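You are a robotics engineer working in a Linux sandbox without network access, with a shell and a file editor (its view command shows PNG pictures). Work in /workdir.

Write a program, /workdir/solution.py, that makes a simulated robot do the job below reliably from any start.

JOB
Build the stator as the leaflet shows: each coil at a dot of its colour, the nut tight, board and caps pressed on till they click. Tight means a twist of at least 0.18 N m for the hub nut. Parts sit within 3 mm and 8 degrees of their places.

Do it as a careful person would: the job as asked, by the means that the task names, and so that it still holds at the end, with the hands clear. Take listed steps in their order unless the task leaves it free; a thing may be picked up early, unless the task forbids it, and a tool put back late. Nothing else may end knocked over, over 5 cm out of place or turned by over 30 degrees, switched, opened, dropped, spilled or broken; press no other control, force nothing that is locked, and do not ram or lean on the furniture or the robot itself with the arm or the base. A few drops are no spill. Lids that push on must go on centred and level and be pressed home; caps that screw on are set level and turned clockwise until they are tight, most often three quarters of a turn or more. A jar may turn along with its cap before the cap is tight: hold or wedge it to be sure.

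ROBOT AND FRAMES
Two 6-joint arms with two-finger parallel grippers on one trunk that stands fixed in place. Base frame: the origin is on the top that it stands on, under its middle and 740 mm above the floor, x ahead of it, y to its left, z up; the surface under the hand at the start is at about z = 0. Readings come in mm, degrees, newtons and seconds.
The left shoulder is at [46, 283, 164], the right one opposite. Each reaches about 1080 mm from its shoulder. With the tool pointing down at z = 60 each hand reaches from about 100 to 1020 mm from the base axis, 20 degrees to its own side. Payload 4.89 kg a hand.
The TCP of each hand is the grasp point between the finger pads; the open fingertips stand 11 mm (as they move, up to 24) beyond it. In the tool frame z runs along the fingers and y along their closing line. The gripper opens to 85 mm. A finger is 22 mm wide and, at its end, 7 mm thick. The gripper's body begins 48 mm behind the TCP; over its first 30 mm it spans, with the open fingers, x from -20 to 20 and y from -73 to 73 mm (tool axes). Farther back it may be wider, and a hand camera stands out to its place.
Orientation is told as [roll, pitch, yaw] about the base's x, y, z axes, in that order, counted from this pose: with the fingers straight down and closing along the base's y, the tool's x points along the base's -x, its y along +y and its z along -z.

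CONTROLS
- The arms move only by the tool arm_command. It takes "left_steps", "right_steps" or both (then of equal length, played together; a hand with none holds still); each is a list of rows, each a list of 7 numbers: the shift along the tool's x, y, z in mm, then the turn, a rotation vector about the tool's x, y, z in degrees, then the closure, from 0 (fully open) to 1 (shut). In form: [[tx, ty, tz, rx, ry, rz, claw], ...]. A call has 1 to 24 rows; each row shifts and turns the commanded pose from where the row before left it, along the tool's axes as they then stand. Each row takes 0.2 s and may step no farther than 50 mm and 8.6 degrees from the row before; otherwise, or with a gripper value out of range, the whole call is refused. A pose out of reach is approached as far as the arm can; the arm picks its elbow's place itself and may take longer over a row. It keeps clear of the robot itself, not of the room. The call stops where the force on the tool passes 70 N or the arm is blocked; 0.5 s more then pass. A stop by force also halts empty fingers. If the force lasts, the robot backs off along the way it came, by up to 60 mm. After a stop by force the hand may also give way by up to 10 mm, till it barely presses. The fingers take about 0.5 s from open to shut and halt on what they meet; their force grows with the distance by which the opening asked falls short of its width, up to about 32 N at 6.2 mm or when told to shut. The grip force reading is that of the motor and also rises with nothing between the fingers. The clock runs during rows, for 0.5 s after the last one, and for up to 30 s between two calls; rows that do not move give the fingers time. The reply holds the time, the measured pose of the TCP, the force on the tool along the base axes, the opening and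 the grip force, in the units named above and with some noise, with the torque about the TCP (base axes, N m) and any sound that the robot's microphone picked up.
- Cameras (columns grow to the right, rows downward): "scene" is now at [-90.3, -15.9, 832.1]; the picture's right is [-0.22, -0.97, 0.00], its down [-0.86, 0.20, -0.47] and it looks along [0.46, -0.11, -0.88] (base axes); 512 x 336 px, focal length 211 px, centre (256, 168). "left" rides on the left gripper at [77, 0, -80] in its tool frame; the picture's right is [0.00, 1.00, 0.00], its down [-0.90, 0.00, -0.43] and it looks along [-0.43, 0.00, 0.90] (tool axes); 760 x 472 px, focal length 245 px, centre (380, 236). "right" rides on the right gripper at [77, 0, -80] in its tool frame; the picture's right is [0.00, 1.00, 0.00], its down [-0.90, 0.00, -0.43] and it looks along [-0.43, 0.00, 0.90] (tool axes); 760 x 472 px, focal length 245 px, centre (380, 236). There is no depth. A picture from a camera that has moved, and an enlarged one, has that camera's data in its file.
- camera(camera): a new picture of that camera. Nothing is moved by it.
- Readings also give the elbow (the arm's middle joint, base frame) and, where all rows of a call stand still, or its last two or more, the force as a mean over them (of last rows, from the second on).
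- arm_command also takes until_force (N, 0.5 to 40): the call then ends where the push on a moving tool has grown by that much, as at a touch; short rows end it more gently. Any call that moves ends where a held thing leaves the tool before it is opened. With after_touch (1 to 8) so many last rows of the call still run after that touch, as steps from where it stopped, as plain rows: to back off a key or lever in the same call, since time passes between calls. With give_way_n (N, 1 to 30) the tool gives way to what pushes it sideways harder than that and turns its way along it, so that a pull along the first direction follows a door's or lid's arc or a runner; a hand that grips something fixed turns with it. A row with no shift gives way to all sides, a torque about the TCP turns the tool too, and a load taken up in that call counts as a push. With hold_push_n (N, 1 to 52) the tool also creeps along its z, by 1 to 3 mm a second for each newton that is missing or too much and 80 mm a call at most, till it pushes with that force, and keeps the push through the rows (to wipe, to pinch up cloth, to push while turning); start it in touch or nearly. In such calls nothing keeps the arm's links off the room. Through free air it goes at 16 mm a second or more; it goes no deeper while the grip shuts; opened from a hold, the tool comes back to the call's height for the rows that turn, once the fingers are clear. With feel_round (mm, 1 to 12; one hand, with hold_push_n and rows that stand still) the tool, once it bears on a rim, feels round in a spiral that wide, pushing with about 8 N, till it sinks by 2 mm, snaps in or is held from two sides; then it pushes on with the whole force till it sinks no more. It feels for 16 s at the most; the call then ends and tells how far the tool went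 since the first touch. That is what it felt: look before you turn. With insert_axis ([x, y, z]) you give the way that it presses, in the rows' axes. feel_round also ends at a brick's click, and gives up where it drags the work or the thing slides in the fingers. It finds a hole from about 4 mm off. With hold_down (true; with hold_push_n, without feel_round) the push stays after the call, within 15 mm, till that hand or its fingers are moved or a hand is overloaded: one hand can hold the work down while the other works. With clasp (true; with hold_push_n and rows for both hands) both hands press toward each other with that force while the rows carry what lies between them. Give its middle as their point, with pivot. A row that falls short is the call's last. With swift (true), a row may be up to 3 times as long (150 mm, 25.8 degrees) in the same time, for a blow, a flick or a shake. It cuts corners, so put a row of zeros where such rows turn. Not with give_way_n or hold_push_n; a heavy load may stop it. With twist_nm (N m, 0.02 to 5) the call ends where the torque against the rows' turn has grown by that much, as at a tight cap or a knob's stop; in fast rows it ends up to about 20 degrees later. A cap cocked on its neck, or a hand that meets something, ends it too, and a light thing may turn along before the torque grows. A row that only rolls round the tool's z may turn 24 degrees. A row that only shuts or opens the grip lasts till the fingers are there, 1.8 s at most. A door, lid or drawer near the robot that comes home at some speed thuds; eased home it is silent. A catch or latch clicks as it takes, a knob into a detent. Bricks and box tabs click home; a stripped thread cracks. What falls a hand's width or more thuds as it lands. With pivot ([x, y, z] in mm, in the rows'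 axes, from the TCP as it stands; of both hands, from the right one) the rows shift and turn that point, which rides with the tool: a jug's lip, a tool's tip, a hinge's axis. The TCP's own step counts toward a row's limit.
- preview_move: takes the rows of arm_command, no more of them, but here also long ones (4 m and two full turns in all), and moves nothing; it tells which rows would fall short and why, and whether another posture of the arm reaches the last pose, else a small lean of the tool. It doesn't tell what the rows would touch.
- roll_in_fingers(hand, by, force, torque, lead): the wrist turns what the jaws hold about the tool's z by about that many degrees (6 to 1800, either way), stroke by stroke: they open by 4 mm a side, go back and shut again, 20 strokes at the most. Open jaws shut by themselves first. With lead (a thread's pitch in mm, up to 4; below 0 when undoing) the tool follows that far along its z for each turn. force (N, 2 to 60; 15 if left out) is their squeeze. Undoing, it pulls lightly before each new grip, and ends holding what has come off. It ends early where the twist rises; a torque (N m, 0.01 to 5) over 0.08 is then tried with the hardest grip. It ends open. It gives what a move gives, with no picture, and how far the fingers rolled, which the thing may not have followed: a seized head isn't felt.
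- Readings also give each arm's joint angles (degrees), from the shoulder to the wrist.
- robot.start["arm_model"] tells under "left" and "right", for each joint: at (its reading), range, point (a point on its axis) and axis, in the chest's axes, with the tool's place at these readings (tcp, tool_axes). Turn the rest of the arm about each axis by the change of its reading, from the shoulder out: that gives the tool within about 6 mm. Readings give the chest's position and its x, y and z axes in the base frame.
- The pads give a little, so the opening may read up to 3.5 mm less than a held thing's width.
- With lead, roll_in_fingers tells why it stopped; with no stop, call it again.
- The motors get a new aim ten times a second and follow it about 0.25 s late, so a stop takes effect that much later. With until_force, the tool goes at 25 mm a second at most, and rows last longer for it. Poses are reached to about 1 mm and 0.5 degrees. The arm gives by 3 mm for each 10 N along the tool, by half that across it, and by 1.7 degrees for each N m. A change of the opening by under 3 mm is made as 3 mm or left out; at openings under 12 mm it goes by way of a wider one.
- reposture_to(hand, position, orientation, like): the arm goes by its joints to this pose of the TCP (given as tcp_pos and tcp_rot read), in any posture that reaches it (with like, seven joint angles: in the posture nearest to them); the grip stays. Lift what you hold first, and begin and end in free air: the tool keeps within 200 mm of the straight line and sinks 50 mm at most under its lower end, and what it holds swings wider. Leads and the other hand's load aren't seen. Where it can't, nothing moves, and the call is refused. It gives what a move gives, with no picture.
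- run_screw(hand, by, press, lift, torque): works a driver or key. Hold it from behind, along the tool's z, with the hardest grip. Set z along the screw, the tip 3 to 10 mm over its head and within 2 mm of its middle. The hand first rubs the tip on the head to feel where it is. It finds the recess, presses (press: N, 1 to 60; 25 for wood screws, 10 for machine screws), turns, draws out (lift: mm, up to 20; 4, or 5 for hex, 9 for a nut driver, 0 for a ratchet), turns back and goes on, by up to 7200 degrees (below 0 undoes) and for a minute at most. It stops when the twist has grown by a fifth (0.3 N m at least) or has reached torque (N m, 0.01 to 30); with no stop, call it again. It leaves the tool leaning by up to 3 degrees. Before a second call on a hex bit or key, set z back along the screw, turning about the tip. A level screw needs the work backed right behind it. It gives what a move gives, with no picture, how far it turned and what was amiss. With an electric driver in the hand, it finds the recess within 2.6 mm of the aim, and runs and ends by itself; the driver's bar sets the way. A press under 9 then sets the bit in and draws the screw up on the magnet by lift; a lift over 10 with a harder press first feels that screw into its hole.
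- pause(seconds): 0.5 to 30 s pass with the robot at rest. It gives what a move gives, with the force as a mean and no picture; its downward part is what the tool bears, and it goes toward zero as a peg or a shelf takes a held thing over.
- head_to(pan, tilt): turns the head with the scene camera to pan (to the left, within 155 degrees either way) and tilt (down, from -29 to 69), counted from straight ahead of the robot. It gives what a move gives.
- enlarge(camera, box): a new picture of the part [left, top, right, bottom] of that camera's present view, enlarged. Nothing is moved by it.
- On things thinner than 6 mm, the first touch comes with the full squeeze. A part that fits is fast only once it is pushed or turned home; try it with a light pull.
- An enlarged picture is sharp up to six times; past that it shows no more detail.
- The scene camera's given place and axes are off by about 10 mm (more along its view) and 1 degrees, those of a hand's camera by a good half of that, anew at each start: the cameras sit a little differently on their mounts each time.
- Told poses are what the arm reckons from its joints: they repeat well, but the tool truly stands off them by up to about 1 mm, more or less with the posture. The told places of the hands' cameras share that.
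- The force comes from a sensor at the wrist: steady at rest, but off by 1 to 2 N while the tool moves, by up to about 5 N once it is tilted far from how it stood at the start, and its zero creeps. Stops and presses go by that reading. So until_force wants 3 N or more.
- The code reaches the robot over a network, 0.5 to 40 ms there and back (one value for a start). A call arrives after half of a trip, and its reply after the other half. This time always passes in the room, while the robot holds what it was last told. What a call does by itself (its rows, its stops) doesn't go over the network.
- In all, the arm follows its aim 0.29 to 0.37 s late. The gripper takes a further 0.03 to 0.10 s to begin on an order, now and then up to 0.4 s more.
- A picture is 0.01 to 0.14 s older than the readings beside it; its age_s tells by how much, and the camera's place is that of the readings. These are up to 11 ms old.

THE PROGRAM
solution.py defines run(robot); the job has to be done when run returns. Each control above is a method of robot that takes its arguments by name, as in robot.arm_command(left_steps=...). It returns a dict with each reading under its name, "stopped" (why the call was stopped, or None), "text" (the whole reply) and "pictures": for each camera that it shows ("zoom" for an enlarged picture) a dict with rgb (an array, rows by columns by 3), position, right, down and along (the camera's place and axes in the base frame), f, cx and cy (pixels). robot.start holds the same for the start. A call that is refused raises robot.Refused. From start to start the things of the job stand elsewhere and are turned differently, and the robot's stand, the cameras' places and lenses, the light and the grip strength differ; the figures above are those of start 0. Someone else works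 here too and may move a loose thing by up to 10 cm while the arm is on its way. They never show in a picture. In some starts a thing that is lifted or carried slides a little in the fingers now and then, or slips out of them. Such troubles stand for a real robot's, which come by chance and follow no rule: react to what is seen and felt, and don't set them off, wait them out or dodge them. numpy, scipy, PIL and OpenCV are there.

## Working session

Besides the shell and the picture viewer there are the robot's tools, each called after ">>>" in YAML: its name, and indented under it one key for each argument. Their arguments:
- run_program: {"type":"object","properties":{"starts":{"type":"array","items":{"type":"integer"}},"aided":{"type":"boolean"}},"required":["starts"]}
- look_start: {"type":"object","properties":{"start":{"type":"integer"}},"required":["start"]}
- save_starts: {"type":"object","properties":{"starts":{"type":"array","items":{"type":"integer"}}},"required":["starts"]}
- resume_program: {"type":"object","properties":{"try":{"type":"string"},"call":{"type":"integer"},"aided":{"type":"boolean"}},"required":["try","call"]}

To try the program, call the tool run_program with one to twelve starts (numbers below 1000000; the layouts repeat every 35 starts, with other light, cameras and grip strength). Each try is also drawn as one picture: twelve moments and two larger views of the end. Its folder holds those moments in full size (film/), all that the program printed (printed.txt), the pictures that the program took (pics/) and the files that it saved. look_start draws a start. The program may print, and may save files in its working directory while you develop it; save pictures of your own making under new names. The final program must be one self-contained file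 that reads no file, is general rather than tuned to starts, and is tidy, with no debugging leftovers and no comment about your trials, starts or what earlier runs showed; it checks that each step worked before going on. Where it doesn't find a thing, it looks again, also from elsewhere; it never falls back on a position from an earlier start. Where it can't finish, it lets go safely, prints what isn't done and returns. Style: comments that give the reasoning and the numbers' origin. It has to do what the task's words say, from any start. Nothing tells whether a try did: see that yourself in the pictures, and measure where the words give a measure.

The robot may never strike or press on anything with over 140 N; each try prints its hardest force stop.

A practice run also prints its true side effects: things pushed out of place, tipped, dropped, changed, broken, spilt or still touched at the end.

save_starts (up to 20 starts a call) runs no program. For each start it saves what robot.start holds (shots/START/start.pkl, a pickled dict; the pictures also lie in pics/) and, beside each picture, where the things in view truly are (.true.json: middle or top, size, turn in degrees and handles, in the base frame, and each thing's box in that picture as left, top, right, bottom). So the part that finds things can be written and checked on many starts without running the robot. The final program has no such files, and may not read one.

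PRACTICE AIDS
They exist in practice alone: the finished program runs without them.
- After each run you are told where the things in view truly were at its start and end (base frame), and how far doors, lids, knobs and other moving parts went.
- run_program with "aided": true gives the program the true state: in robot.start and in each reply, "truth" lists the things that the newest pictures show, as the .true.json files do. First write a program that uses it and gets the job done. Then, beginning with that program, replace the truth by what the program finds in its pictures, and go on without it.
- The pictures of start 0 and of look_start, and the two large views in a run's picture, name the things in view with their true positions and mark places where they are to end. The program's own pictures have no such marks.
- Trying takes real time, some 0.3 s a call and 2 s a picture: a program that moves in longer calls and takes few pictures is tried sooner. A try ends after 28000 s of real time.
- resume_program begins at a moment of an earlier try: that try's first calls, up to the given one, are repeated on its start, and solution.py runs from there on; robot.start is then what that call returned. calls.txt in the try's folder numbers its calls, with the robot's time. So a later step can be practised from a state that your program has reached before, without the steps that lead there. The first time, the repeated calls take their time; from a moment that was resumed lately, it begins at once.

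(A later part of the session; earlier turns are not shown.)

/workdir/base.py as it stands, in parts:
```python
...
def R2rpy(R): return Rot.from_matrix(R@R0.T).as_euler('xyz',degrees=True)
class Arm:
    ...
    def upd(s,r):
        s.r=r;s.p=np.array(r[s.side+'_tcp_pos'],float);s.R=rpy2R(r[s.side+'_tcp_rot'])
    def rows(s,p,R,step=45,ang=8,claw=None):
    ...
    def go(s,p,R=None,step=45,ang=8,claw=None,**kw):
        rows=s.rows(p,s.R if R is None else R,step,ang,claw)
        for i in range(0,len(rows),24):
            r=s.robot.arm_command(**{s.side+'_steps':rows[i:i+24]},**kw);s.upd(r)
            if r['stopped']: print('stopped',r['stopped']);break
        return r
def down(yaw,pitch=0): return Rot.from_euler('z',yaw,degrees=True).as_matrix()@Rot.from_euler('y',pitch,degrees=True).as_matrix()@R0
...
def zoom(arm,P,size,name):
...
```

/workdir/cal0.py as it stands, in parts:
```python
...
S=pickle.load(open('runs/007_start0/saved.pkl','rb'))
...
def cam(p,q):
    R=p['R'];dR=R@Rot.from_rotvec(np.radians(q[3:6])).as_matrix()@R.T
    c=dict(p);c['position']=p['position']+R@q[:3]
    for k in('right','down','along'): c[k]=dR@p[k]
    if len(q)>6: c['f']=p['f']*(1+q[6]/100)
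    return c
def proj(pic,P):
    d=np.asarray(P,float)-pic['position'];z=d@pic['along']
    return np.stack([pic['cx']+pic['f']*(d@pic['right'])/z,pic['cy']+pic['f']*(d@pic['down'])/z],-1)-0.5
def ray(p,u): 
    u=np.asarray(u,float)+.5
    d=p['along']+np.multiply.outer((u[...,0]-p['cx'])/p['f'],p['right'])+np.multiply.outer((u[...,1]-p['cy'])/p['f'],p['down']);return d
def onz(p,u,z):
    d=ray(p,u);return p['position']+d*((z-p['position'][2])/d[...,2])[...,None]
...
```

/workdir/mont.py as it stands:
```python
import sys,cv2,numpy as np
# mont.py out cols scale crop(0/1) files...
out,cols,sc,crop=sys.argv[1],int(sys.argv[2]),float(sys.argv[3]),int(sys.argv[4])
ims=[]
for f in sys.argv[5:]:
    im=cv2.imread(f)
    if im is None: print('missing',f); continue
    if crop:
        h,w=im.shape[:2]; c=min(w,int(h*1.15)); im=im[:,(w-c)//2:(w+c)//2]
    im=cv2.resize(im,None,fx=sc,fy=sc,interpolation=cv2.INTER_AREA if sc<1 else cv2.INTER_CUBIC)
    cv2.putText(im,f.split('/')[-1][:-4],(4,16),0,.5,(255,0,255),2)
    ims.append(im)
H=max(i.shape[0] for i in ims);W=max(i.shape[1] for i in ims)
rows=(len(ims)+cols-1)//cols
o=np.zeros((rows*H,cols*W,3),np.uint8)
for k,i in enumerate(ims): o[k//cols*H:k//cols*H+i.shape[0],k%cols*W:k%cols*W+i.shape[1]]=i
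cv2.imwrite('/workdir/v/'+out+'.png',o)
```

```bash
cd /workdir; cat > meas.py <<'E'
from cal0 import *
q=np.load('q0.npy')[5:]
C={k:cam(v,q) for k,v in S.items()}
def tri(*obs):
    A=np.zeros((3,3));b=np.zeros(3)
    for k,u in obs:
        d=ray(C[k],u);d/=np.linalg.norm(d);M=np.eye(3)-np.outer(d,d);A+=M;b+=M@C[k]['position']
    P=np.linalg.solve(A,b)
    return P,max(np.linalg.norm(proj(C[k],P)-u) for k,u in obs)
def ortho(p,c,yaw,z,half,res=0.1,grid=5):
    n=int(2*half/res);g=(np.arange(n)+.5)*res-half
    X,Y=np.meshgrid(g,-g);a=np.radians(yaw)
    P=np.stack([c[0]+X*np.cos(a)-Y*np.sin(a),c[1]+X*np.sin(a)+Y*np.cos(a),0*X+z],-1)
    u=proj(p,P).astype(np.float32)
    im=cv2.remap(p['rgb'],u[...,0],u[...,1],cv2.INTER_CUBIC)[:,:,::-1].copy()
    if grid:
        for t in np.arange(-(half//grid)*grid,half,grid):
            for s in np.arange(-(half//grid)*grid,half,grid):
                cv2.drawMarker(im,(int((t+half)/res),int((half-s)/res)),(255,0,255) if t or s else (0,0,255),0,5,1)
    return im
if __name__=='__main__':
  def T(k,x,y,i,j,s=1,w=542,h=472): return (k,np.array([(x-i*w)/s+109,(y-j*h)/s]))
  def show(name,*o,c=(0,0),yaw=0):
    P,e=tri(*o);a=np.radians(yaw);d=P[:2]-c
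    print(name,np.round([d[0]*np.cos(a)+d[1]*np.sin(a),-d[0]*np.sin(a)+d[1]*np.cos(a),P[2]],2),round(e,1))
  kw=dict(c=(308,-331),yaw=-177)
  show('tenon wide A',T('coil0',225,355,0,0),T('coil3',134,749,0,1),T('coil4',764,622,1,1),**kw)
  show('tenon wide A',T('coil0',225,355,0,0),T('coil3',125,650,0,1),T('coil4',764,622,1,1),**kw)
  show('tenon wide B',T('coil0',312,350,0,0),T('coil3',134,749,0,1),T('coil4',687,669,1,1),**kw)
  show('inner A',T('coil0',176,292,0,0),T('coil3',187,597,0,1),T('coil1',724,360,1,0),**kw)
  show('inner B',T('coil0',353,283,0,0),T('coil3',202,795,0,1),T('coil1',889,354,1,0),**kw)
  show('outer A',T('coil0',141,126,0,0),T('coil3',343,564,0,1),T('coil1',686,234,1,0),**kw)
  show('outer B',T('coil0',373,112,0,0),T('coil3',348,808,0,1),T('coil1',909,224,1,0),**kw)
  show('shoe A',T('coil0',122,103,0,0),T('coil3',363,540,0,1),T('coil1',664,163,1,0),**kw)
  show('shoe B',T('coil0',391,87,0,0),T('coil3',367,821,0,1),T('coil1',932,151,1,0),**kw)
  # vertical lines: intersect a ray with known xy
  def height(k,u,xy):
    d=ray(C[k],u);t=(np.array(xy)-C[k]['position'][:2])@d[:2]/(d[:2]@d[:2]);return (C[k]['position']+t*d)[2].round(2)
  P=tri(T('coil0',122,103,0,0),T('coil3',363,540,0,1),T('coil1',664,163,1,0))[0];print('shoe bottom',height(*T('coil1',677,81,1,0),P[:2]))
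  P=tri(T('coil0',225,355,0,0),T('coil3',125,650,0,1),T('coil4',764,622,1,1))[0];print('tenon bottom',height(*T('coil4',767,519,1,1),P[:2]))
  kw=dict(c=(349.86,-139.94),yaw=.19)
  show('shaft top',T('shaft0',263,759,0,1),T('shaft1',808,840,1,1),T('shaft3',1290,782,2,1),**kw)
  print('shoulder',height(*T('shaft1',808,708,1,1),[350-7.5,-140]),'key top',height(*T('shaft1',808,641,1,1),[350-9.5,-140]),'key base',onz(C['shaft1'],T('shaft1',808,570,1,1)[1],73))
  t=lambda k,x,y,i,j:T(k,x,y,i,j,.8,434,378)
  kw=dict(c=(401,38),yaw=14)
  show('ystud',t('plate0',78,943,0,2),t('plate1',532,868,1,2),**kw)
  show('gstud',t('plate0',147,1048,0,2),t('plate1',524,974,1,2),**kw)
  show('bstud',t('plate0',260,1055,0,2),t('plate1',607,1037,1,2),**kw)
  show('pin1',t('plate0',204,769,0,2),t('plate1',749,842,1,2),**kw)
  show('pin2',t('plate0',335,865,0,2),t('plate1',763,974,1,2),**kw)
  show('dot',t('plate0',187,975,0,2),t('plate1',602,963,1,2),**kw)
  show('ydisc',t('plate0',86,941,0,2),t('plate1',535,841,1,2),**kw)
  show('bdisc',t('plate0',258,1048,0,2),t('plate1',607,1017,1,2),**kw)
  kw=dict(c=(487,-138),yaw=-28)
  show('conn',t('board0',1019,502,2,1),t('board1',1496,524,3,1),**kw)
  show('conn',t('board0',1019,502,2,1),t('board1',1546,543,3,1),**kw)
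  show('hole',t('board0',939,467,2,1),t('board1',1581,396,3,1),**kw)
  ims=[ortho(C['hub0'],(349.86,-139.94),.19,73.1,56,.2,10),ortho(C['hub0'],(349.86-47,-139.94),.19,73.1,14,.05,2),ortho(C['plate0'],(401,38),14,3,56,.2,10),
       ortho(C['coil0'],(308,-331),-177,52,22.4,.08,5),ortho(C['coil0'],(308,-331),-177,40,22.4,.08,5),ortho(C['board0'],(487,-138),-28,1.6,28,.1,5)]
  cv2.imwrite('v/a.png',np.vstack([np.hstack([cv2.resize(i,(560,560)) for i in ims[:3]]),np.hstack([cv2.resize(i,(560,560)) for i in ims[3:]])]))
E
python3 meas.py
```

```text
tenon wide A [-17.84   1.05  38.25] 61.9
tenon wide A [-18.17   5.77  39.74] 2.9
tenon wide B [-18.15  -7.41  39.64] 2.2
inner A [-7.95 11.28 52.28] 3.3
inner B [ -7.82 -12.92  52.35] 2.5
outer A [12.19 14.15 52.35] 2.7
outer B [ 12.42 -15.49  52.46] 2.1
shoe A [15.65 17.67 40.33] 2.2
shoe B [ 15.91 -19.    40.69] 2.2
shoe bottom 16.58
tenon bottom 16.0
shaft top [-1.1000e-01  1.5000e-01  1.1211e+02] 0.4
shoulder 97.33 key top 87.0 key base [ 339.78840625 -139.91135421   73.        ]
ystud [ 20.75 -29.93  13.2 ] 0.3
gstud [36.39 -0.2  12.35] 0.7
bstud [20.63 29.99 11.89] 0.9
pin1 [-31.75 -20.59   8.18] 0.5
pin2 [-31.67  20.19   7.93] 0.7
dot [12.26 -0.11 14.49] 0.2
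ydisc [ 20.84 -30.18   2.25] 0.4
bdisc [20.67 29.72  3.07] 0.1
conn [ 1.39 -7.33 11.  ] 33.7
conn [-1.63 -8.54 14.05] 0.5
hole [  0.07 -20.85   1.58] 0.3
```

View /workdir/v/a.png

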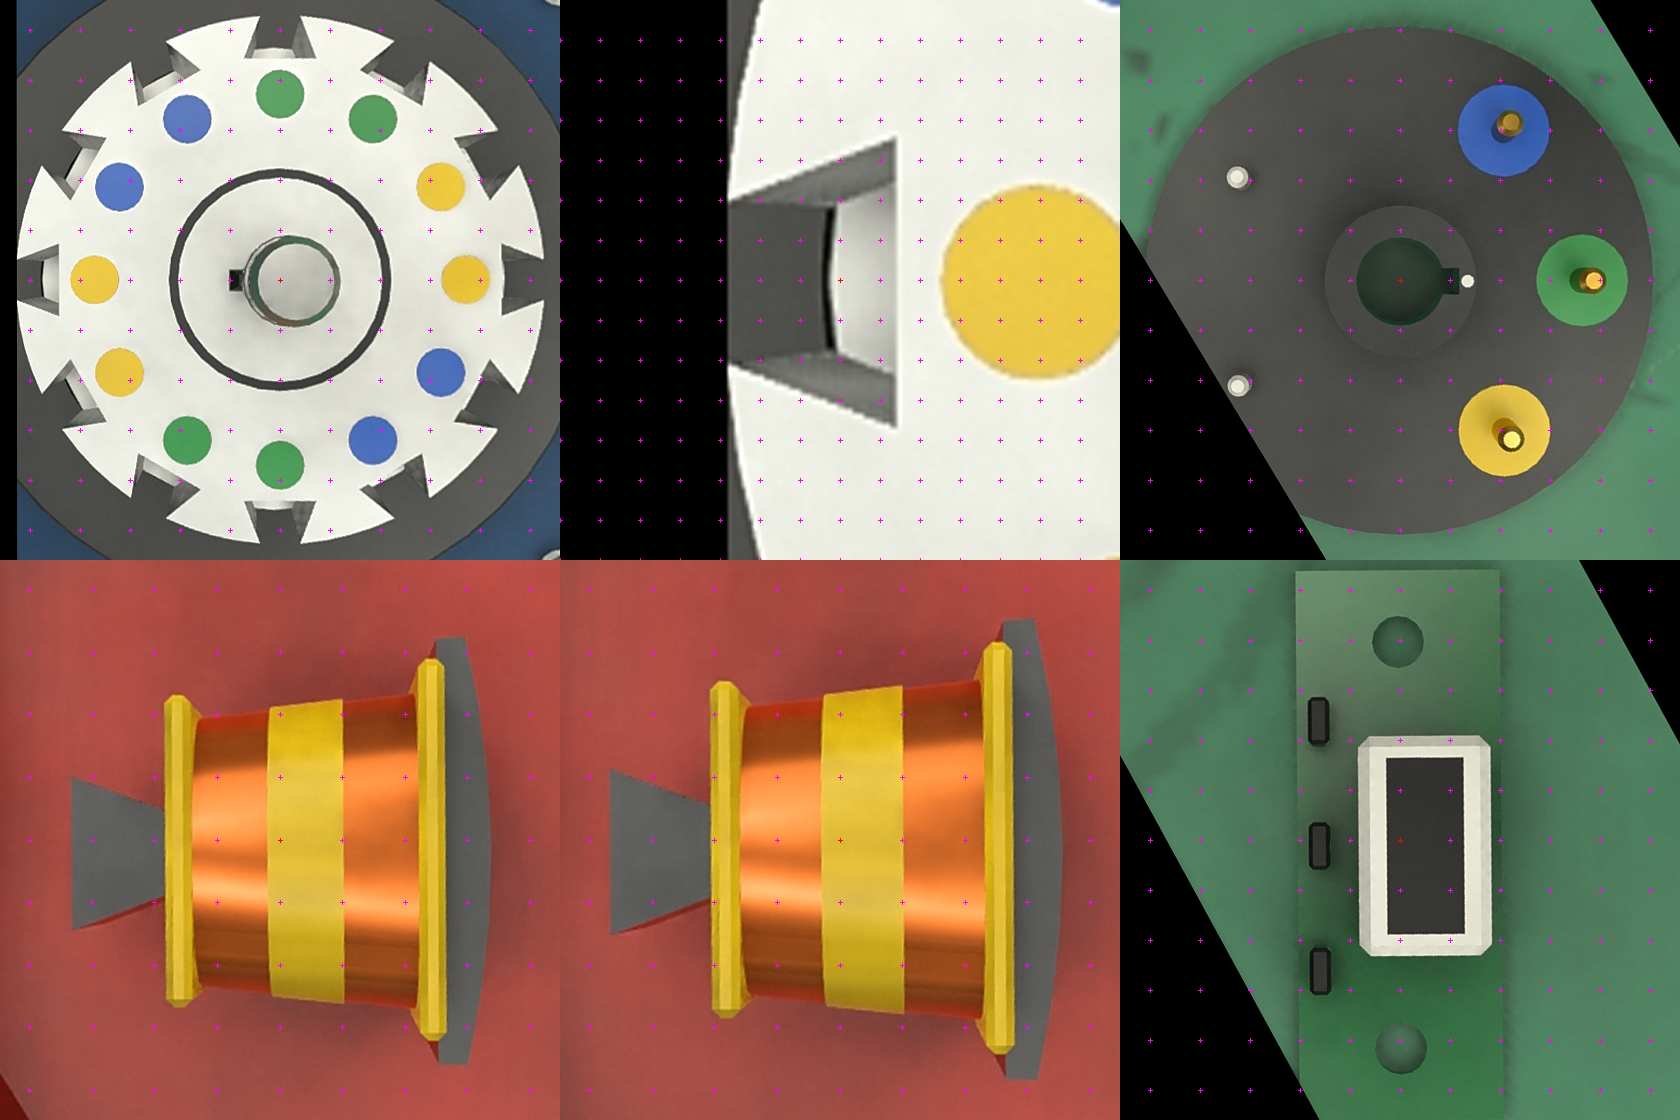

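```bash
cd /workdir
cat base.py > solution.py; cat >> solution.py <<'E'
def longrows(arm,poses):
    p,R=arm.p,arm.R;o=[]
    for q,Q in poses:
        q=np.array(q,float)
        o.append([float(x) for x in [*(R.T@(q-p)),*np.degrees(Rot.from_matrix(R.T@Q).as_rotvec()),0.6]]);p,R=q,Q
    return o
def run(robot):
    L=Arm(robot,'left');R=Arm(robot,'right')
    def pv(arm,poses):
        r=robot.preview_move(**{arm.side+'_steps':longrows(arm,poses)});print(arm.side,poses[-1][0],R2rpy(poses[-1][1]).round(0),'->',{k:v for k,v in r.items() if k not in('truth','pictures')})
    pv(L,[([200,0,200],down(0)),([200,0,90],down(0))])
    for yaw in (0,90,-90,170):
        pv(L,[([200,0,200],down(yaw)),([90,0,200],down(yaw)),([90,0,90],down(yaw))])
    for yaw in (0,90,-90):
        pv(L,[([300,200,200],down(yaw)),([41,289,200],down(yaw)),([41,289,20],down(yaw))])
        pv(R,[([300,-300,200],down(yaw)),([47,-255,200],down(yaw)),([47,-255,20],down(yaw))])
    L.go([400,0,330],down(170,-50));robot.camera(camera='left')
    L.go([400,0,330],down(170,-20));robot.camera(camera='left')
    robot.head_to(pan=0,tilt=69);robot.camera(camera='scene')
    robot.head_to(pan=90,tilt=69);robot.camera(camera='scene')
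E
```

```text
(no output)
```

>>> run_program:
  starts: [1]
  aided: true

```text
start 1: the program ran to its end; ended at 9 s after 19 calls; force stops 0; side effects: none; picture: runs/008_start1/film.png
truly, at the start (base frame, mm): yellow coil segment middle [316.0, -373.0, 28.0], turned 11.0 degrees; yellow coil segment middle [215.0, 147.0, 28.0], turned -14.0 degrees; green coil segment middle [227.0, -324.0, 28.0], turned 14.0 degrees; green coil segment middle [305.0, 194.0, 28.0], turned -18.0 degrees; blue coil segment middle [282.0, -238.0, 28.0], turned 17.0 degrees; blue coil segment middle [252.0, 282.0, 28.0], turned -15.0 degrees; yellow coil segment middle [210.0, -256.0, 28.0], turned 13.0 degrees; yellow coil segment middle [324.0, 262.0, 28.0], turned -19.0 degrees; green coil segment middle [244.0, -392.0, 28.0], turned 16.0 degrees; green coil segment middle [286.0, 127.0, 28.0], turned -16.0 degrees; blue coil segment middle [299.0, -306.0, 28.0], turned 12.0 degrees; blue coil segment middle [234.0, 214.0, 28.0], turned -13.0 degrees; terminal plate middle [47.0, -255.0, 7.0], turned 17.0 degrees; brass spacer middle [-91.0, 210.0, 6.0], turned 157.0 degrees; hall board middle [-53.0, -377.0, 7.0], turned 53.0 degrees; hub nut middle [41.0, 289.0, 6.0], turned -12.0 degrees
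truly, at the end (base frame, mm): yellow coil segment middle [316.0, -373.0, 28.0], turned 11.0 degrees; yellow coil segment middle [215.0, 147.0, 28.0], turned -14.0 degrees; green coil segment middle [227.0, -324.0, 28.0], turned 14.0 degrees; green coil segment middle [305.0, 194.0, 28.0], turned -18.0 degrees; blue coil segment middle [282.0, -238.0, 28.0], turned 17.0 degrees; blue coil segment middle [252.0, 282.0, 28.0], turned -15.0 degrees; yellow coil segment middle [324.0, 262.0, 28.0], turned -19.0 degrees; green coil segment middle [244.0, -392.0, 28.0], turned 16.0 degrees; green coil segment middle [286.0, 127.0, 28.0], turned -16.0 degrees; blue coil segment middle [299.0, -306.0, 28.0], turned 12.0 degrees; blue coil segment middle [234.0, 214.0, 28.0], turned -13.0 degrees; terminal plate middle [47.0, -255.0, 7.0], turned 17.0 degrees; brass spacer middle [-91.0, 210.0, 6.0], turned 157.0 degrees; hall board middle [-53.0, -377.0, 7.0], turned 53.0 degrees; yellow terminal cap middle [34.0, 227.0, 7.0], turned -99.0 degrees; green terminal cap middle [49.0, 157.0, 7.0], turned 151.0 degrees
ld fall short': "row 2, 3 (row 2: the arm would meet the robot's body; short by 78.0 mm and 0.0 degrees; no clear posture reaches the last pose from here; it does with the tool turned by [-30.0, 0.0, 0.0] degrees about the base axes)"}
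left [41, 289, 20] [ 0.  0. 90.] -> {'stopped': None, 'text': "left hand would fall short: row 2, 3 (row 2: the arm would meet the robot's body; short by 117.0 mm and 0.0 degrees; no clear posture reaches the last pose from here; it does with the tool turned by [0.0, -30.0, 0.0] degrees about the base axes)", 'left hand would fall short': "row 2, 3 (row 2: the arm would meet the robot's body; short by 117.0 mm and 0.0 degrees; no clear posture reaches the last pose from here; it does with the tool turned by [0.0, -30.0, 0.0] degrees about the base axes)"}
right [47, -255, 20] [ 0.  0. 90.] -> {'stopped': None, 'text': "right hand would fall short: row 2, 3 (row 2: the arm would meet the robot's body; short by 147.0 mm and 0.0 degrees; no clear posture reaches the last pose from here; it does with the tool turned by [-21.0, -21.0, 0.0] degrees about the base axes)", 'right hand would fall short': "row 2, 3 (row 2: the arm would meet the robot's body; short by 147.0 mm and 0.0 degrees; no clear posture reaches the last pose from here; it does with the tool turned by [-21.0, -21.0, 0.0] degrees about the base axes)"}
left [41, 289, 20] [  0.   0. -90.] -> {'stopped': None, 'text': "left hand would fall short: row 2, 3 (row 2: the arm would meet the robot's body; short by 116.0 mm and 0.0 degrees; no clear posture reaches the last pose from here; it does with the tool turned by [30.0, 0.0, 0.0] degrees about the base axes)", 'left hand would fall short': "row 2, 3 (row 2: the arm would meet the robot's body; short by 116.0 mm and 0.0 degrees; no clear posture reaches the last pose from here; it does with the tool turned by [30.0, 0.0, 0.0] degrees about the base axes)"}
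right [47, -255, 20] [  0.   0. -90.] -> {'stopped': None, 'text': "right hand would fall short: row 2, 3 (row 2: the arm would meet the robot's body; short by 147.0 mm and 0.0 degrees; no clear posture reaches the last pose from here; it does with the tool turned by [0.0, -15.0, 0.0] degrees about the base axes)", 'right hand would fall short': "row 2, 3 (row 2: the arm would meet the robot's body; short by 147.0 mm and 0.0 degrees; no clear posture reaches the last pose from here; it does with the tool turned by [0.0, -15.0, 0.0] degrees about the base axes)"}
```

```bash
cd /workdir/runs/008_start1; sed "s/, '\(left\|right\) hand would.*//; s/{'stopped': None, 'text': //" printed.txt | cut -c1-330 | head -9; python3 ../../mont.py a 2 1 0 pics/01*_left.png pics/01*_scene.png pics/02*_scene.png
```

```text
left [200, 0, 90] [0. 0. 0.] -> 'every row is in reach', 'every row is in reach': ''}
left [90, 0, 90] [0. 0. 0.] -> "left hand would fall short: row 3 (row 3: the arm would meet the robot's body; short by 15.0 mm and 0.0 degrees; no clear posture reaches the last pose from here; it does with the tool turned by [-15.0, 0.0, 0.0] degrees about the base axes)"
left [90, 0, 90] [ 0.  0. 90.] -> 'every row is in reach', 'every row is in reach': ''}
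left [90, 0, 90] [  0.   0. -90.] -> 'every row is in reach', 'every row is in reach': ''}
left [90, 0, 90] [  0.   0. 170.] -> 'left hand would fall short: row 1, 2, 3 (row 1: joint 6 at its end (1 is at the shoulder); short by 63.0 mm and 44.0 degrees; another posture of the arm reaches the last pose)'
left [41, 289, 20] [0. 0. 0.] -> "left hand would fall short: row 2, 3 (row 2: the arm would meet the robot's body; short by 78.0 mm and 0.0 degrees; no clear posture reaches the last pose from here)"
right [47, -255, 20] [0. 0. 0.] -> "right hand would fall short: row 2, 3 (row 2: the arm would meet the robot's body; short by 78.0 mm and 0.0 degrees; no clear posture reaches the last pose from here; it does with the tool turned by [-30.0, 0.0, 0.0] degrees about the base axes)"
left [41, 289, 20] [ 0.  0. 90.] -> "left hand would fall short: row 2, 3 (row 2: the arm would meet the robot's body; short by 117.0 mm and 0.0 degrees; no clear posture reaches the last pose from here; it does with the tool turned by [0.0, -30.0, 0.0] degrees about the base axes)"
right [47, -255, 20] [ 0.  0. 90.] -> "right hand would fall short: row 2, 3 (row 2: the arm would meet the robot's body; short by 147.0 mm and 0.0 degrees; no clear posture reaches the last pose from here; it does with the tool turned by [-21.0, -21.0, 0.0] degrees about the base axes)"
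```

View /workdir/v/a.png

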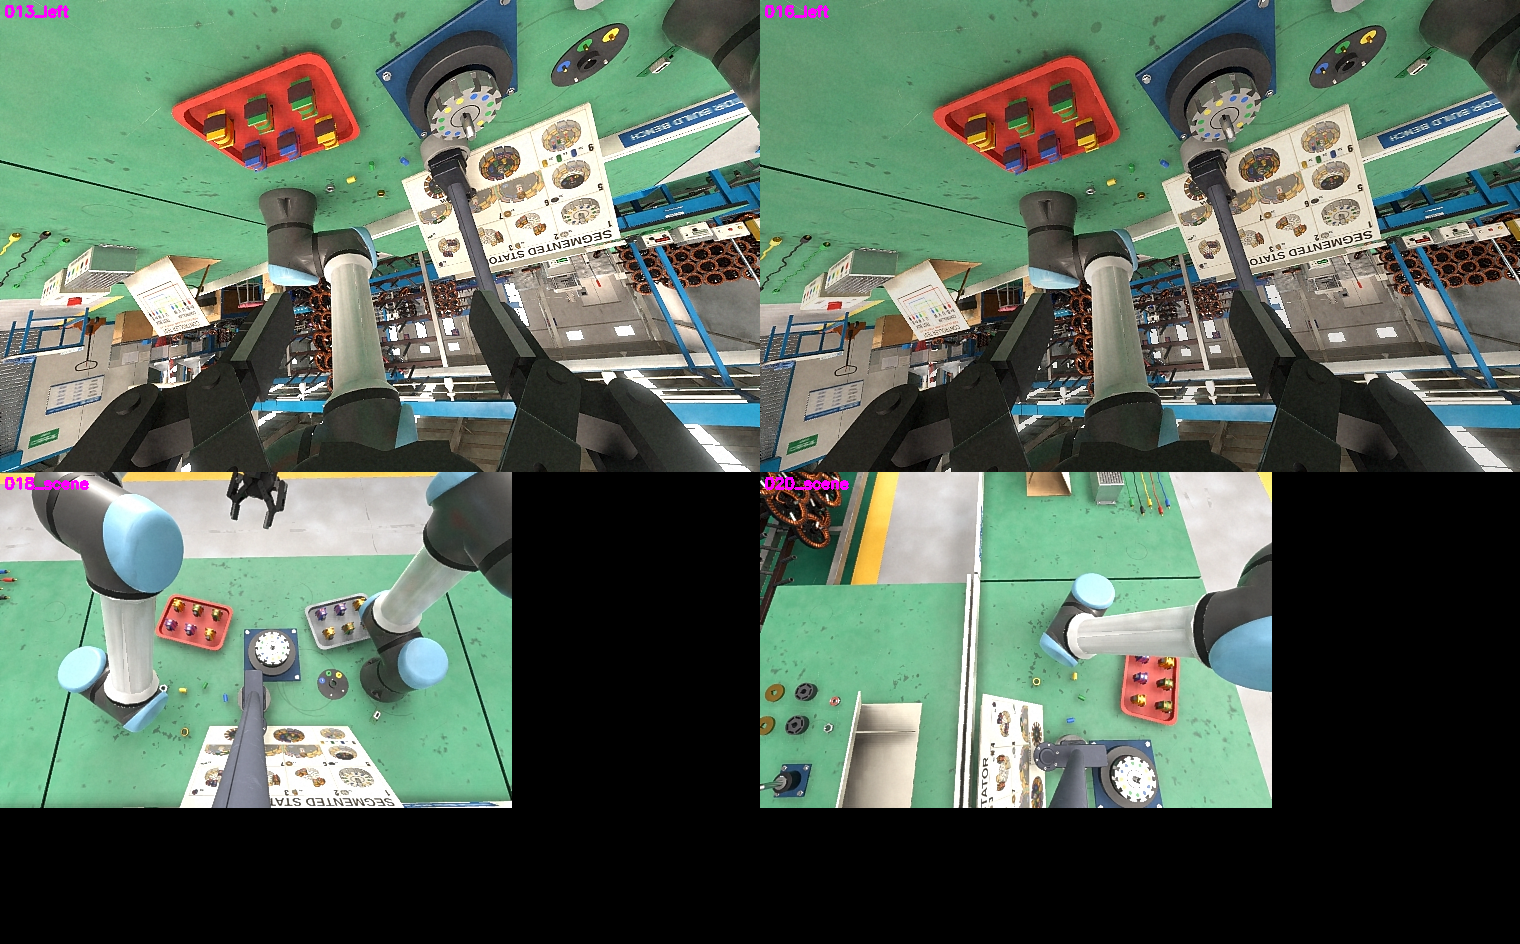

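```bash
cd /workdir; cat >> base.py <<'E'
def st(arm,tag=''):
    r=arm.r;s=arm.side
    print(tag,'t',r['clock'],'p',r[s+'_tcp_pos'],r[s+'_tcp_rot'],'F',r[s+'_contact_force'],'M',r[s+'_moment'],'w',r[s+'_gripper_width'],r[s+'_grasp_force'],'|',r['stopped'],{k:v for k,v in r.items() if not k.startswith(('left_','right_','chest','head','clock','text','truth','pictures','stopped','right joints','left joints'))})
def cmd(arm,rows,**kw):
    r=arm.robot.arm_command(**{arm.side+'_steps':[[float(x) for x in r] for r in rows]},**kw);arm.upd(r);arm.claw=rows[-1][6];return r
def grip(arm,w,n=1): return cmd(arm,[[0,0,0,0,0,0,1-w/85]]*n)
def settle(arm,p,R,n=2):
    for i in range(n): arm.go(p,R)
E
cat base.py > solution.py; cat >> solution.py <<'E'
def run(robot):
    R=Arm(robot,'right')
    R.go([430,-450,200],down(90));st(R,'a')
    for i in range(2): R.upd(robot.pause(seconds=.5));st(R,'p')
    for w in (85,60,40,22,12,0):
        R.go([430,-450,40],down(90));grip(R,w);st(R,'w%d'%w)
        if w in(40,0): zoom(R,R.p+[0,0,-10],80,f'fing{w}')
        R.go([430,-450,5],down(90),until_force=4);st(R,'touch')
    R.go([430,-450,100],down(90),claw=1-36/85)
    g=np.array([305.9,-330.3,0])
    settle(R,g+[0,0,90],down(93));st(R,'above')
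    zoom(R,[308,-331,40],70,'pre')
    R.go(g+[0,0,52-10+23.5],down(93),step=10,until_force=5);st(R,'down')
    grip(R,0);st(R,'grip')
    zoom(R,[308,-331,30],70,'held0')
    R.go(g+[0,0,150],down(93),step=20);st(R,'lift')
    zoom(R,R.p+[0,0,-35],70,'held1')
    h=np.array([349.86-65.05,-139.94-.2,0])
    R.go(h+[0,0,150],down(90.2));
    settle(R,h+[0,0,85-10+23.5+28],down(90.2));st(R,'pre')
    zoom(R,R.p+[0,0,-35],70,'held2');zoom(R,[340,-140,73],140,'held3')
    R.go(h+[0,0,85-10+23.5-4],down(90.2),step=3,until_force=6);st(R,'ins')
    R.upd(robot.pause(seconds=.5));st(R,'p')
    zoom(R,R.p+[0,0,-35],70,'held4')
    grip(R,32);st(R,'open')
    R.go(h+[0,0,150],down(90.2),step=20);st(R,'up')
    zoom(R,[340,-140,73],140,'done')
E
```

```text
(no output)
```

>>> run_program:
  starts: [0]
  aided: true

```text
start 0: the program ran to its end; ended at 47 s after 43 calls; force stops 0; side effects: none; picture: runs/009_start0/film.png
truly, at the start (base frame, mm): yellow coil segment middle [163.0, 179.0, 28.0], turned -178.0 degrees; yellow coil segment middle [308.0, -331.0, 28.0], turned -177.0 degrees; green coil segment middle [243.0, 116.0, 28.0], turned -175.0 degrees; green coil segment middle [236.0, -402.0, 28.0], turned 179.0 degrees; blue coil segment middle [175.0, 39.0, 28.0], turned -172.0 degrees; blue coil segment middle [311.0, -471.0, 28.0], turned -178.0 degrees; yellow coil segment middle [249.0, 46.0, 28.0], turned -176.0 degrees; green coil segment middle [237.0, 185.0, 28.0], turned -173.0 degrees; green coil segment middle [235.0, -332.0, 28.0], turned -179.0 degrees; blue coil segment middle [169.0, 109.0, 28.0], turned -177.0 degrees; blue coil segment middle [310.0, -400.0, 28.0], turned -176.0 degrees; terminal plate middle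 [401.0, 38.0, 7.0], turned 14.0 degrees; hall board middle [487.0, -138.0, 7.0], turned -28.0 degrees; yellow terminal cap middle [519.0, -428.0, 7.0], turned 63.0 degrees; green terminal cap middle [508.0, -251.0, 11.0], turned -66.0 degrees; blue terminal cap middle [390.0, -359.0, 7.0], turned 99.0 degrees
truly, at the end (base frame, mm): yellow coil segment middle [163.0, 179.0, 28.0], turned -178.0 degrees; yellow coil segment middle [287.0, -140.0, 61.0], turned -180.0 degrees; green coil segment middle [243.0, 116.0, 28.0], turned -175.0 degrees; green coil segment middle [236.0, -402.0, 28.0], turned 179.0 degrees; blue coil segment middle [175.0, 39.0, 28.0], turned -172.0 degrees; blue coil segment middle [311.0, -471.0, 28.0], turned -178.0 degrees; yellow coil segment middle [249.0, 46.0, 28.0], turned -176.0 degrees; yellow coil segment middle [237.0, -472.0, 28.0], turned 178.0 degrees; green coil segment middle [237.0, 185.0, 28.0], turned -173.0 degrees; green coil segment middle [235.0, -332.0, 28.0], turned -179.0 degrees; blue coil segment middle [169.0, 109.0, 28.0], turned -177.0 degrees; blue coil segment middle [310.0, -400.0, 28.0], turned -176.0 degrees; terminal plate middle [401.0, 38.0, 7.0], turned 14.0 degrees; brass spacer middle [180.0, -100.0, 6.0], turned -165.0 degrees; hall board middle [487.0, -138.0, 7.0], turned -28.0 degrees; green terminal cap middle [508.0, -251.0, 11.0], turned -66.0 degrees
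ool got {}
w12 t 23.3 p [429.3, -449.7, 39.6] [0.1, 0.3, 90.0] F [-0.1, -0.1, -0.4] M [0.0, 0.0, -0.02] w 12.5 0.0 | None {}
stopped stopped in row 1 (right hand): the force on the tool changed by as much as was asked; the commanded pose now lies on the row's line, as far along as the tool got
touch t 24.9 p [430.4, -449.6, 24.3] [0.1, -0.2, 90.0] F [-0.7, 0.1, 1.5] M [-0.02, -0.03, 0.0] w 12.0 0.2 | stopped in row 1 (right hand): the force on the tool changed by as much as was asked; the commanded pose now lies on the row's line, as far along as the tool got {}
w0 t 27.0 p [429.7, -449.7, 39.7] [0.1, 0.2, 90.0] F [0.2, 0.0, -0.3] M [-0.01, 0.02, -0.01] w 0.0 24.1 | None {}
stopped stopped in row 1 (right hand): the force on the tool changed by as much as was asked; the commanded pose now lies on the row's line, as far along as the tool got
touch t 28.7 p [430.0, -449.7, 23.8] [0.2, 0.2, 90.0] F [-0.4, 0.0, 2.0] M [-0.02, 0.01, 0.01] w 0.0 24.4 | stopped in row 1 (right hand): the force on the tool changed by as much as was asked; the commanded pose now lies on the row's line, as far along as the tool got {}
above t 32.3 p [306.2, -330.1, 90.0] [0.3, -0.1, 93.2] F [0.0, -0.7, 0.0] M [0.1, -0.02, -0.01] w 36.0 0.0 | None {}
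down t 34.1 p [305.9, -331.1, 66.2] [-0.2, 0.1, 92.7] F [-0.2, 0.2, 0.2] M [-0.02, -0.02, 0.0] w 36.0 0.1 | None {}
grip t 35.2 p [305.8, -331.1, 66.3] [-0.2, 0.1, 92.7] F [-0.7, -0.2, 0.3] M [0.04, -0.08, 0.0] w 22.0 31.6 | None {}
lift t 37.0 p [305.8, -330.0, 149.7] [0.1, 0.0, 93.3] F [-0.2, 0.1, -1.2] M [0.0, -0.03, -0.01] w 22.0 31.6 | None {}
pre t 40.6 p [285.2, -139.7, 126.0] [-0.2, -0.2, 90.1] F [0.1, 0.1, -1.5] M [-0.01, 0.01, 0.01] w 22.0 31.9 | None {}
stopped stopped in row 11 (right hand): the force on the tool changed by as much as was asked; the commanded pose now lies on the row's line, as far along as the tool got
ins t 43.6 p [285.2, -140.1, 99.1] [0.3, 0.2, 90.1] F [-0.1, -0.3, 1.2] M [0.07, -0.08, 0.0] w 22.0 31.3 | stopped in row 11 (right hand): the force on the tool changed by as much as was asked; the commanded pose now lies on the row's line, as far along as the tool got {}
p t 44.6 p [285.2, -140.1, 99.1] [0.3, 0.1, 90.1] F [0.4, 0.1, 0.5] M [0.02, -0.03, 0.02] w 22.0 31.9 | None {}
open t 45.8 p [285.2, -140.1, 99.1] [0.3, 0.1, 90.1] F [-0.1, -0.1, 0.2] M [0.02, -0.03, 0.01] w 32.5 0.1 | None {}
up t 47.1 p [284.3, -139.7, 149.7] [0.0, 0.0, 90.4] F [-0.4, -0.1, 0.3] M [0.01, -0.06, -0.02] w 32.5 0.0 | None {}
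```

```bash
cd /workdir/runs/009_start0; grep -v '^stopped' printed.txt | cut -c1-130 | head -13; python3 ../../mont.py a 3 1 1 z_fing0.png z_held0.png z_held1.png z_held2.png z_held3.png z_done.png
```

```text
a t 3.2 p [430.3, -449.6, 200.3] [-0.1, -0.1, 89.9] F [0.1, 0.4, 0.3] M [-0.07, 0.04, 0.0] w 85.2 0.1 | None {}
p t 4.2 p [430.3, -449.5, 200.4] [0.0, 0.1, 90.1] F [0.2, 0.1, 0.1] M [0.0, 0.03, -0.01] w 85.2 0.1 | None {}
p t 5.2 p [430.3, -449.5, 200.4] [0.0, 0.1, 90.1] F [0.1, 0.3, -0.1] M [-0.02, 0.03, 0.0] w 85.2 0.1 | None {}
w85 t 7.7 p [429.6, -450.2, 39.9] [0.0, 0.1, 90.1] F [0.0, 0.0, 0.0] M [-0.01, 0.0, 0.0] w 85.2 0.1 | None {}
touch t 9.8 p [430.0, -450.2, 10.7] [0.0, 0.1, 90.1] F [-0.1, 0.4, 1.0] M [-0.04, 0.07, 0.01] w 85.2 0.2 | stopped in row 1 (right
w60 t 11.9 p [429.7, -449.9, 39.6] [-0.1, -0.4, 89.6] F [0.1, -0.4, 0.2] M [0.05, 0.02, -0.01] w 60.0 0.0 | None {}
touch t 13.7 p [430.6, -450.2, 18.9] [0.0, 0.1, 90.1] F [-0.3, 0.1, 1.1] M [0.03, -0.06, -0.01] w 60.0 0.1 | stopped in row 1 (rig
w40 t 15.8 p [429.2, -449.9, 39.5] [0.0, 0.1, 90.1] F [0.1, 0.5, -0.6] M [-0.08, 0.01, -0.02] w 40.0 0.1 | None {}
touch t 17.5 p [430.0, -450.1, 22.4] [0.0, 0.0, 90.1] F [-0.8, 0.1, 1.7] M [-0.01, -0.03, 0.0] w 40.0 0.0 | stopped in row 1 (righ
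w22 t 19.6 p [430.0, -450.0, 39.6] [0.0, 0.1, 89.6] F [0.1, 0.2, -0.3] M [-0.03, 0.01, -0.02] w 22.0 0.1 | None {}
touch t 21.2 p [430.3, -450.3, 24.1] [0.0, -0.3, 90.0] F [-0.3, 0.2, 1.4] M [0.0, 0.01, 0.0] w 22.5 0.2 | stopped in row 1 (right 
w12 t 23.3 p [429.3, -449.7, 39.6] [0.1, 0.3, 90.0] F [-0.1, -0.1, -0.4] M [0.0, 0.0, -0.02] w 12.5 0.0 | None {}
touch t 24.9 p [430.4, -449.6, 24.3] [0.1, -0.2, 90.0] F [-0.7, 0.1, 1.5] M [-0.02, -0.03, 0.0] w 12.0 0.2 | stopped in row 1 (rig
```

View /workdir/v/a.png

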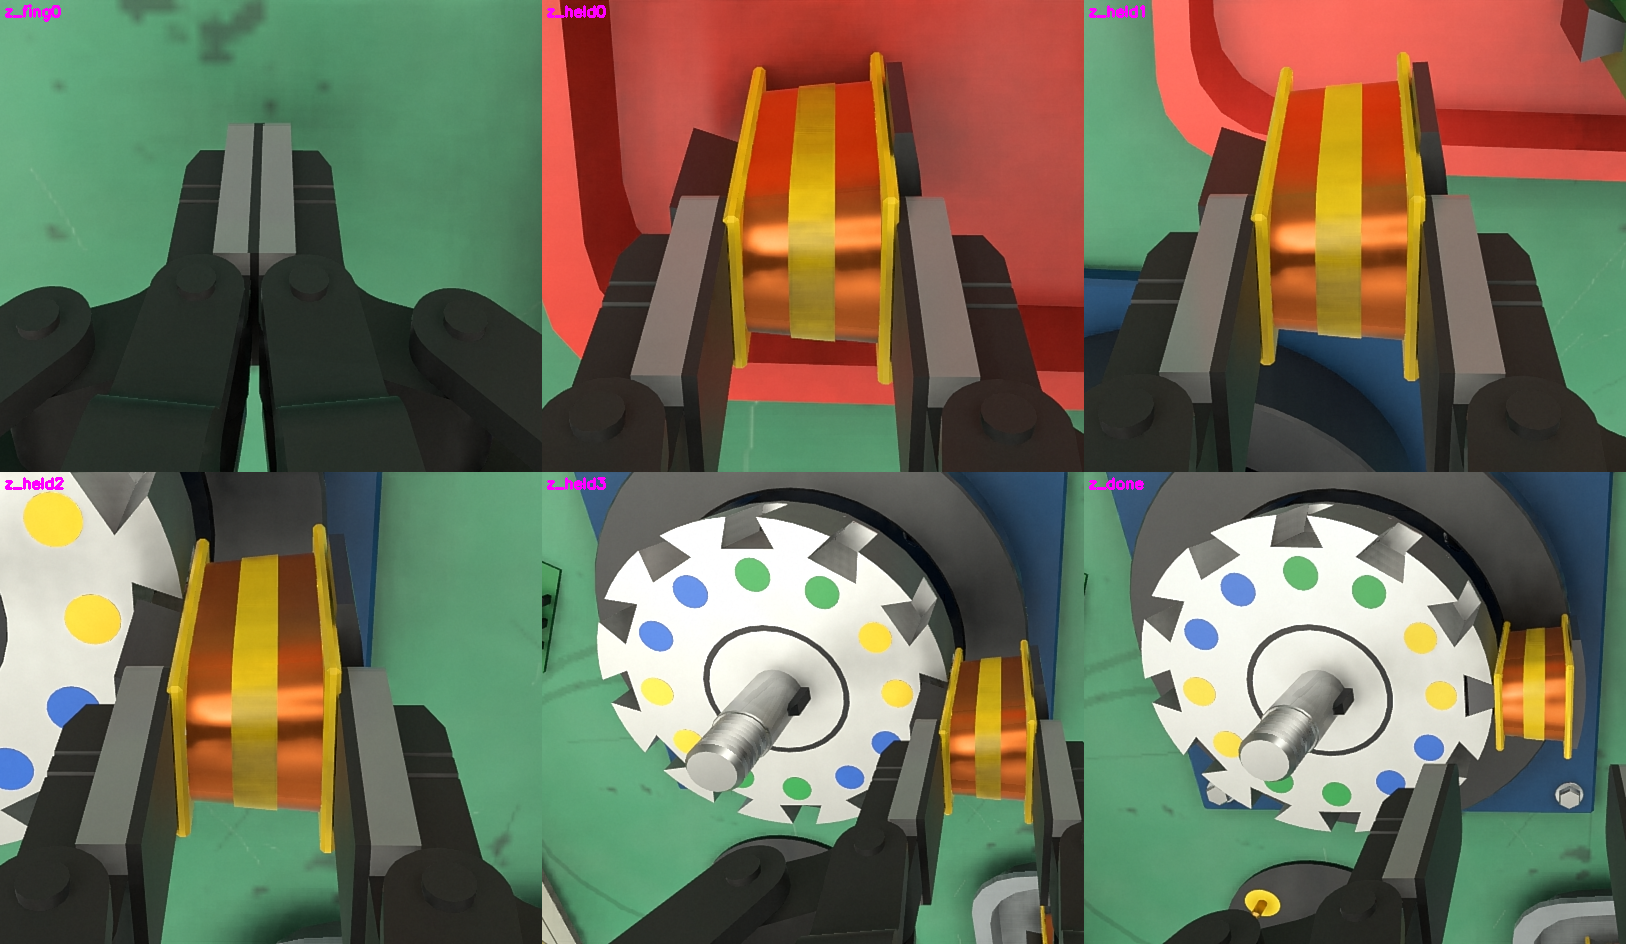

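```bash
cd /workdir
python3 -c "
from meas import *
t=lambda k,x,y,i,j:(k,np.array([(x-i*434)/.8+109,(y-j*378)/.8]))
for x,y in [(22,461),(92,521),(86,608),(14,640)]:
    k,u=t('nut0',x,y,0,1);print(onz(C[k],u,10.5).round(1))
k,u=t('spacer0',1074,924,2,2);print(onz(C[k],u,12))
k,u=t('gcap0',1506,172,3,0);print(onz(C[k],u,21))
cv2.imwrite('v/a.png',np.hstack([ortho(C['nut0'],(618,-383),0,11,16,.07,2),ortho(C['spacer0'],(180,-100),0,12,16,.07,2),ortho(C['cap0'],(390,-359),99,6.5,16,.07,2)]))
"
```

```text
[ 606.9 -392.3   10.5]
[ 614.5 -381.8   10.5]
[ 627.2 -383.1   10.5]
[ 632.5 -395.    10.5]
[179.73882585 -99.85295568  12.        ]
[ 508.04828676 -250.07415888   21.        ]
```

View /workdir/v/a.png

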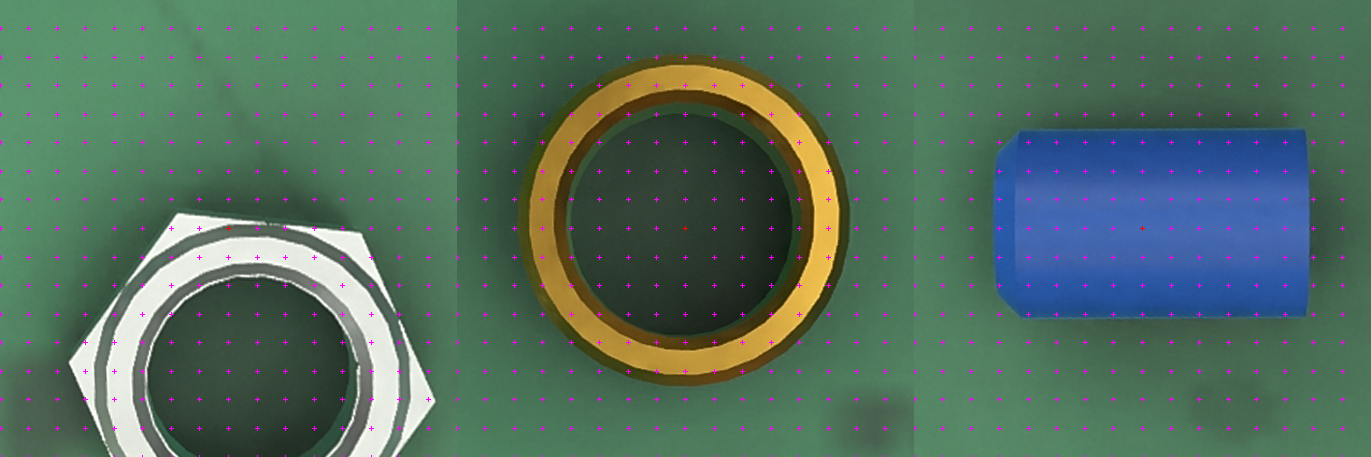

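```bash
cd /workdir; cat >> base.py <<'E'
TIP=lambda w: np.interp(w,[0,12,22,40,60,85],[24.3,24.5,24.3,22.8,19.2,11])
def servo(arm,p,R,n=5,tol=.2,v=False):
    for i in range(n):
        arm.go(p,R);e=arm.p-p;a=np.degrees(Rot.from_matrix(arm.R@R.T).as_rotvec())
        if v: print('  servo',e.round(1),a.round(1))
        if np.abs(e[:2]).max()<=tol: break
def st(arm,tag=''):
    r=arm.r;s=arm.side
    print(tag,r['clock'],r[s+'_tcp_pos'],r[s+'_tcp_rot'],'F',r[s+'_contact_force'],'M',r[s+'_moment'],'w',r[s+'_gripper_width'],r[s+'_grasp_force'],'|',(r['stopped'] or '')[:90],{k:v for k,v in r.items() if not k.startswith(('left_','right_','chest','head','clock','text','truth','pictures','stopped','right joints','left joints'))} or '')
E
sed -i "s/print('stopped',r\['stopped'\]);break/break/" base.py
cat base.py > solution.py; cat >> solution.py <<'E'
def run(robot):
    R=Arm(robot,'right');H=np.array([349.86,-139.94,0]);Z=lambda z:np.array([0,0,z])
    def pick(xy,yaw,w,ztip,name,v=False):
        g=np.array([*xy,0.]);R.go([*R.p[:2],190]);R.go(g+Z(190),down(yaw),claw=1-(w+12)/85)
        R.go(g+Z(60),down(yaw));servo(R,g+Z(ztip+TIP(w)),down(yaw),v=v)
        grip(R,0);st(R,name+' grip');R.go(g+Z(190),down(yaw),step=25);st(R,'lift')
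    def leave(w):
        grip(R,w+8);R.go([*R.p[:2],180],step=20)
    pick((401,37.9),14.1,28,5,'plate',True)
    R.go(H+Z(190),down(90));R.go(H+Z(190),down(180.2));servo(R,H+Z(112+3+5+24),down(180.2),v=True);zoom(R,H+Z(110),120,'plate')
    R.go(H+Z(73+5+24-4),down(180.2),step=5,until_force=6);st(R,'plate in');leave(28)
    zoom(R,H+Z(80),120,'plate2')
    pick((179.74,-99.85),90,23,3,'spacer')
    R.go(H+Z(190),down(90));servo(R,H+Z(112+3+3+24.3),down(90));zoom(R,H+Z(115),50,'spacer')
    R.go(H+Z(87+3+24.3-4),down(90),step=5,until_force=6);st(R,'spacer in');leave(23)
    R.go([500,-400,190],down(114))
    pick((619.7,-393.6),114,22,2,'nut')
    R.go([500,-400,190],down(114))
    R.go(H+Z(190),down(90));servo(R,H+Z(112+3+2+24.3),down(90));zoom(R,H+Z(115),50,'nut')
    R.go(H+Z(99+2+24.3),down(90),step=5,until_force=5);st(R,'nut on');zoom(R,H+Z(112),50,'nut2')
    for i in range(4):
        R.upd(robot.roll_in_fingers(hand='right',by=1800,force=25,torque=.3,lead=1.5));st(R,'roll');print([l for l in R.r['text'].split('\n') if not l.startswith(('left','right_','chest','head'))])
        zoom(R,H+Z(108),50,f'nut3{i}')
        if R.r['stopped']: break
    R.go([*R.p[:2],180],step=20,claw=.5)
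    a=np.radians(-27.6);B=np.array([487,-138])+[-.05*np.cos(a)+.47*np.sin(a),-.05*np.sin(a)-.47*np.cos(a)]
    pick(B+2.3*np.array([np.cos(a),np.sin(a)]),-27.6,20,4,'board')
    T=H+[31.7-2.3,.1,0]
    R.go(T+Z(190),down(90));R.go(T+Z(190),down(180.2));servo(R,T+Z(81+3+4+24.3),down(180.2));zoom(R,T+Z(85),70,'board')
    R.go(T+Z(76+4+24.3-4),down(180.2),step=5,until_force=5);st(R,'board on')
    for f in(10,20,35):
        R.go(R.p-Z(12),step=3,until_force=f);st(R,'board press')
    zoom(R,T+Z(85),70,'board2');leave(20)
    pick((508.05,-250.1),90,13,10,'cap')
    T=H+[-36.4,-.1,0]
    R.go(T+Z(190),down(0));servo(R,T+Z(85.5+3+10+24.5),down(0));zoom(R,T+Z(92),50,'cap')
    R.go(T+Z(76+10+24.5-4),down(0),step=5,until_force=5);st(R,'cap on')
    for f in(10,20,35):
        R.go(R.p-Z(12),step=3,until_force=f);st(R,'cap press')
    zoom(R,T+Z(85),70,'cap2');leave(13)
    R.go(H+[40,0,160],down(0,-20));zoom(R,H+Z(85),120,'end')
E
```

```text
(no output)
```

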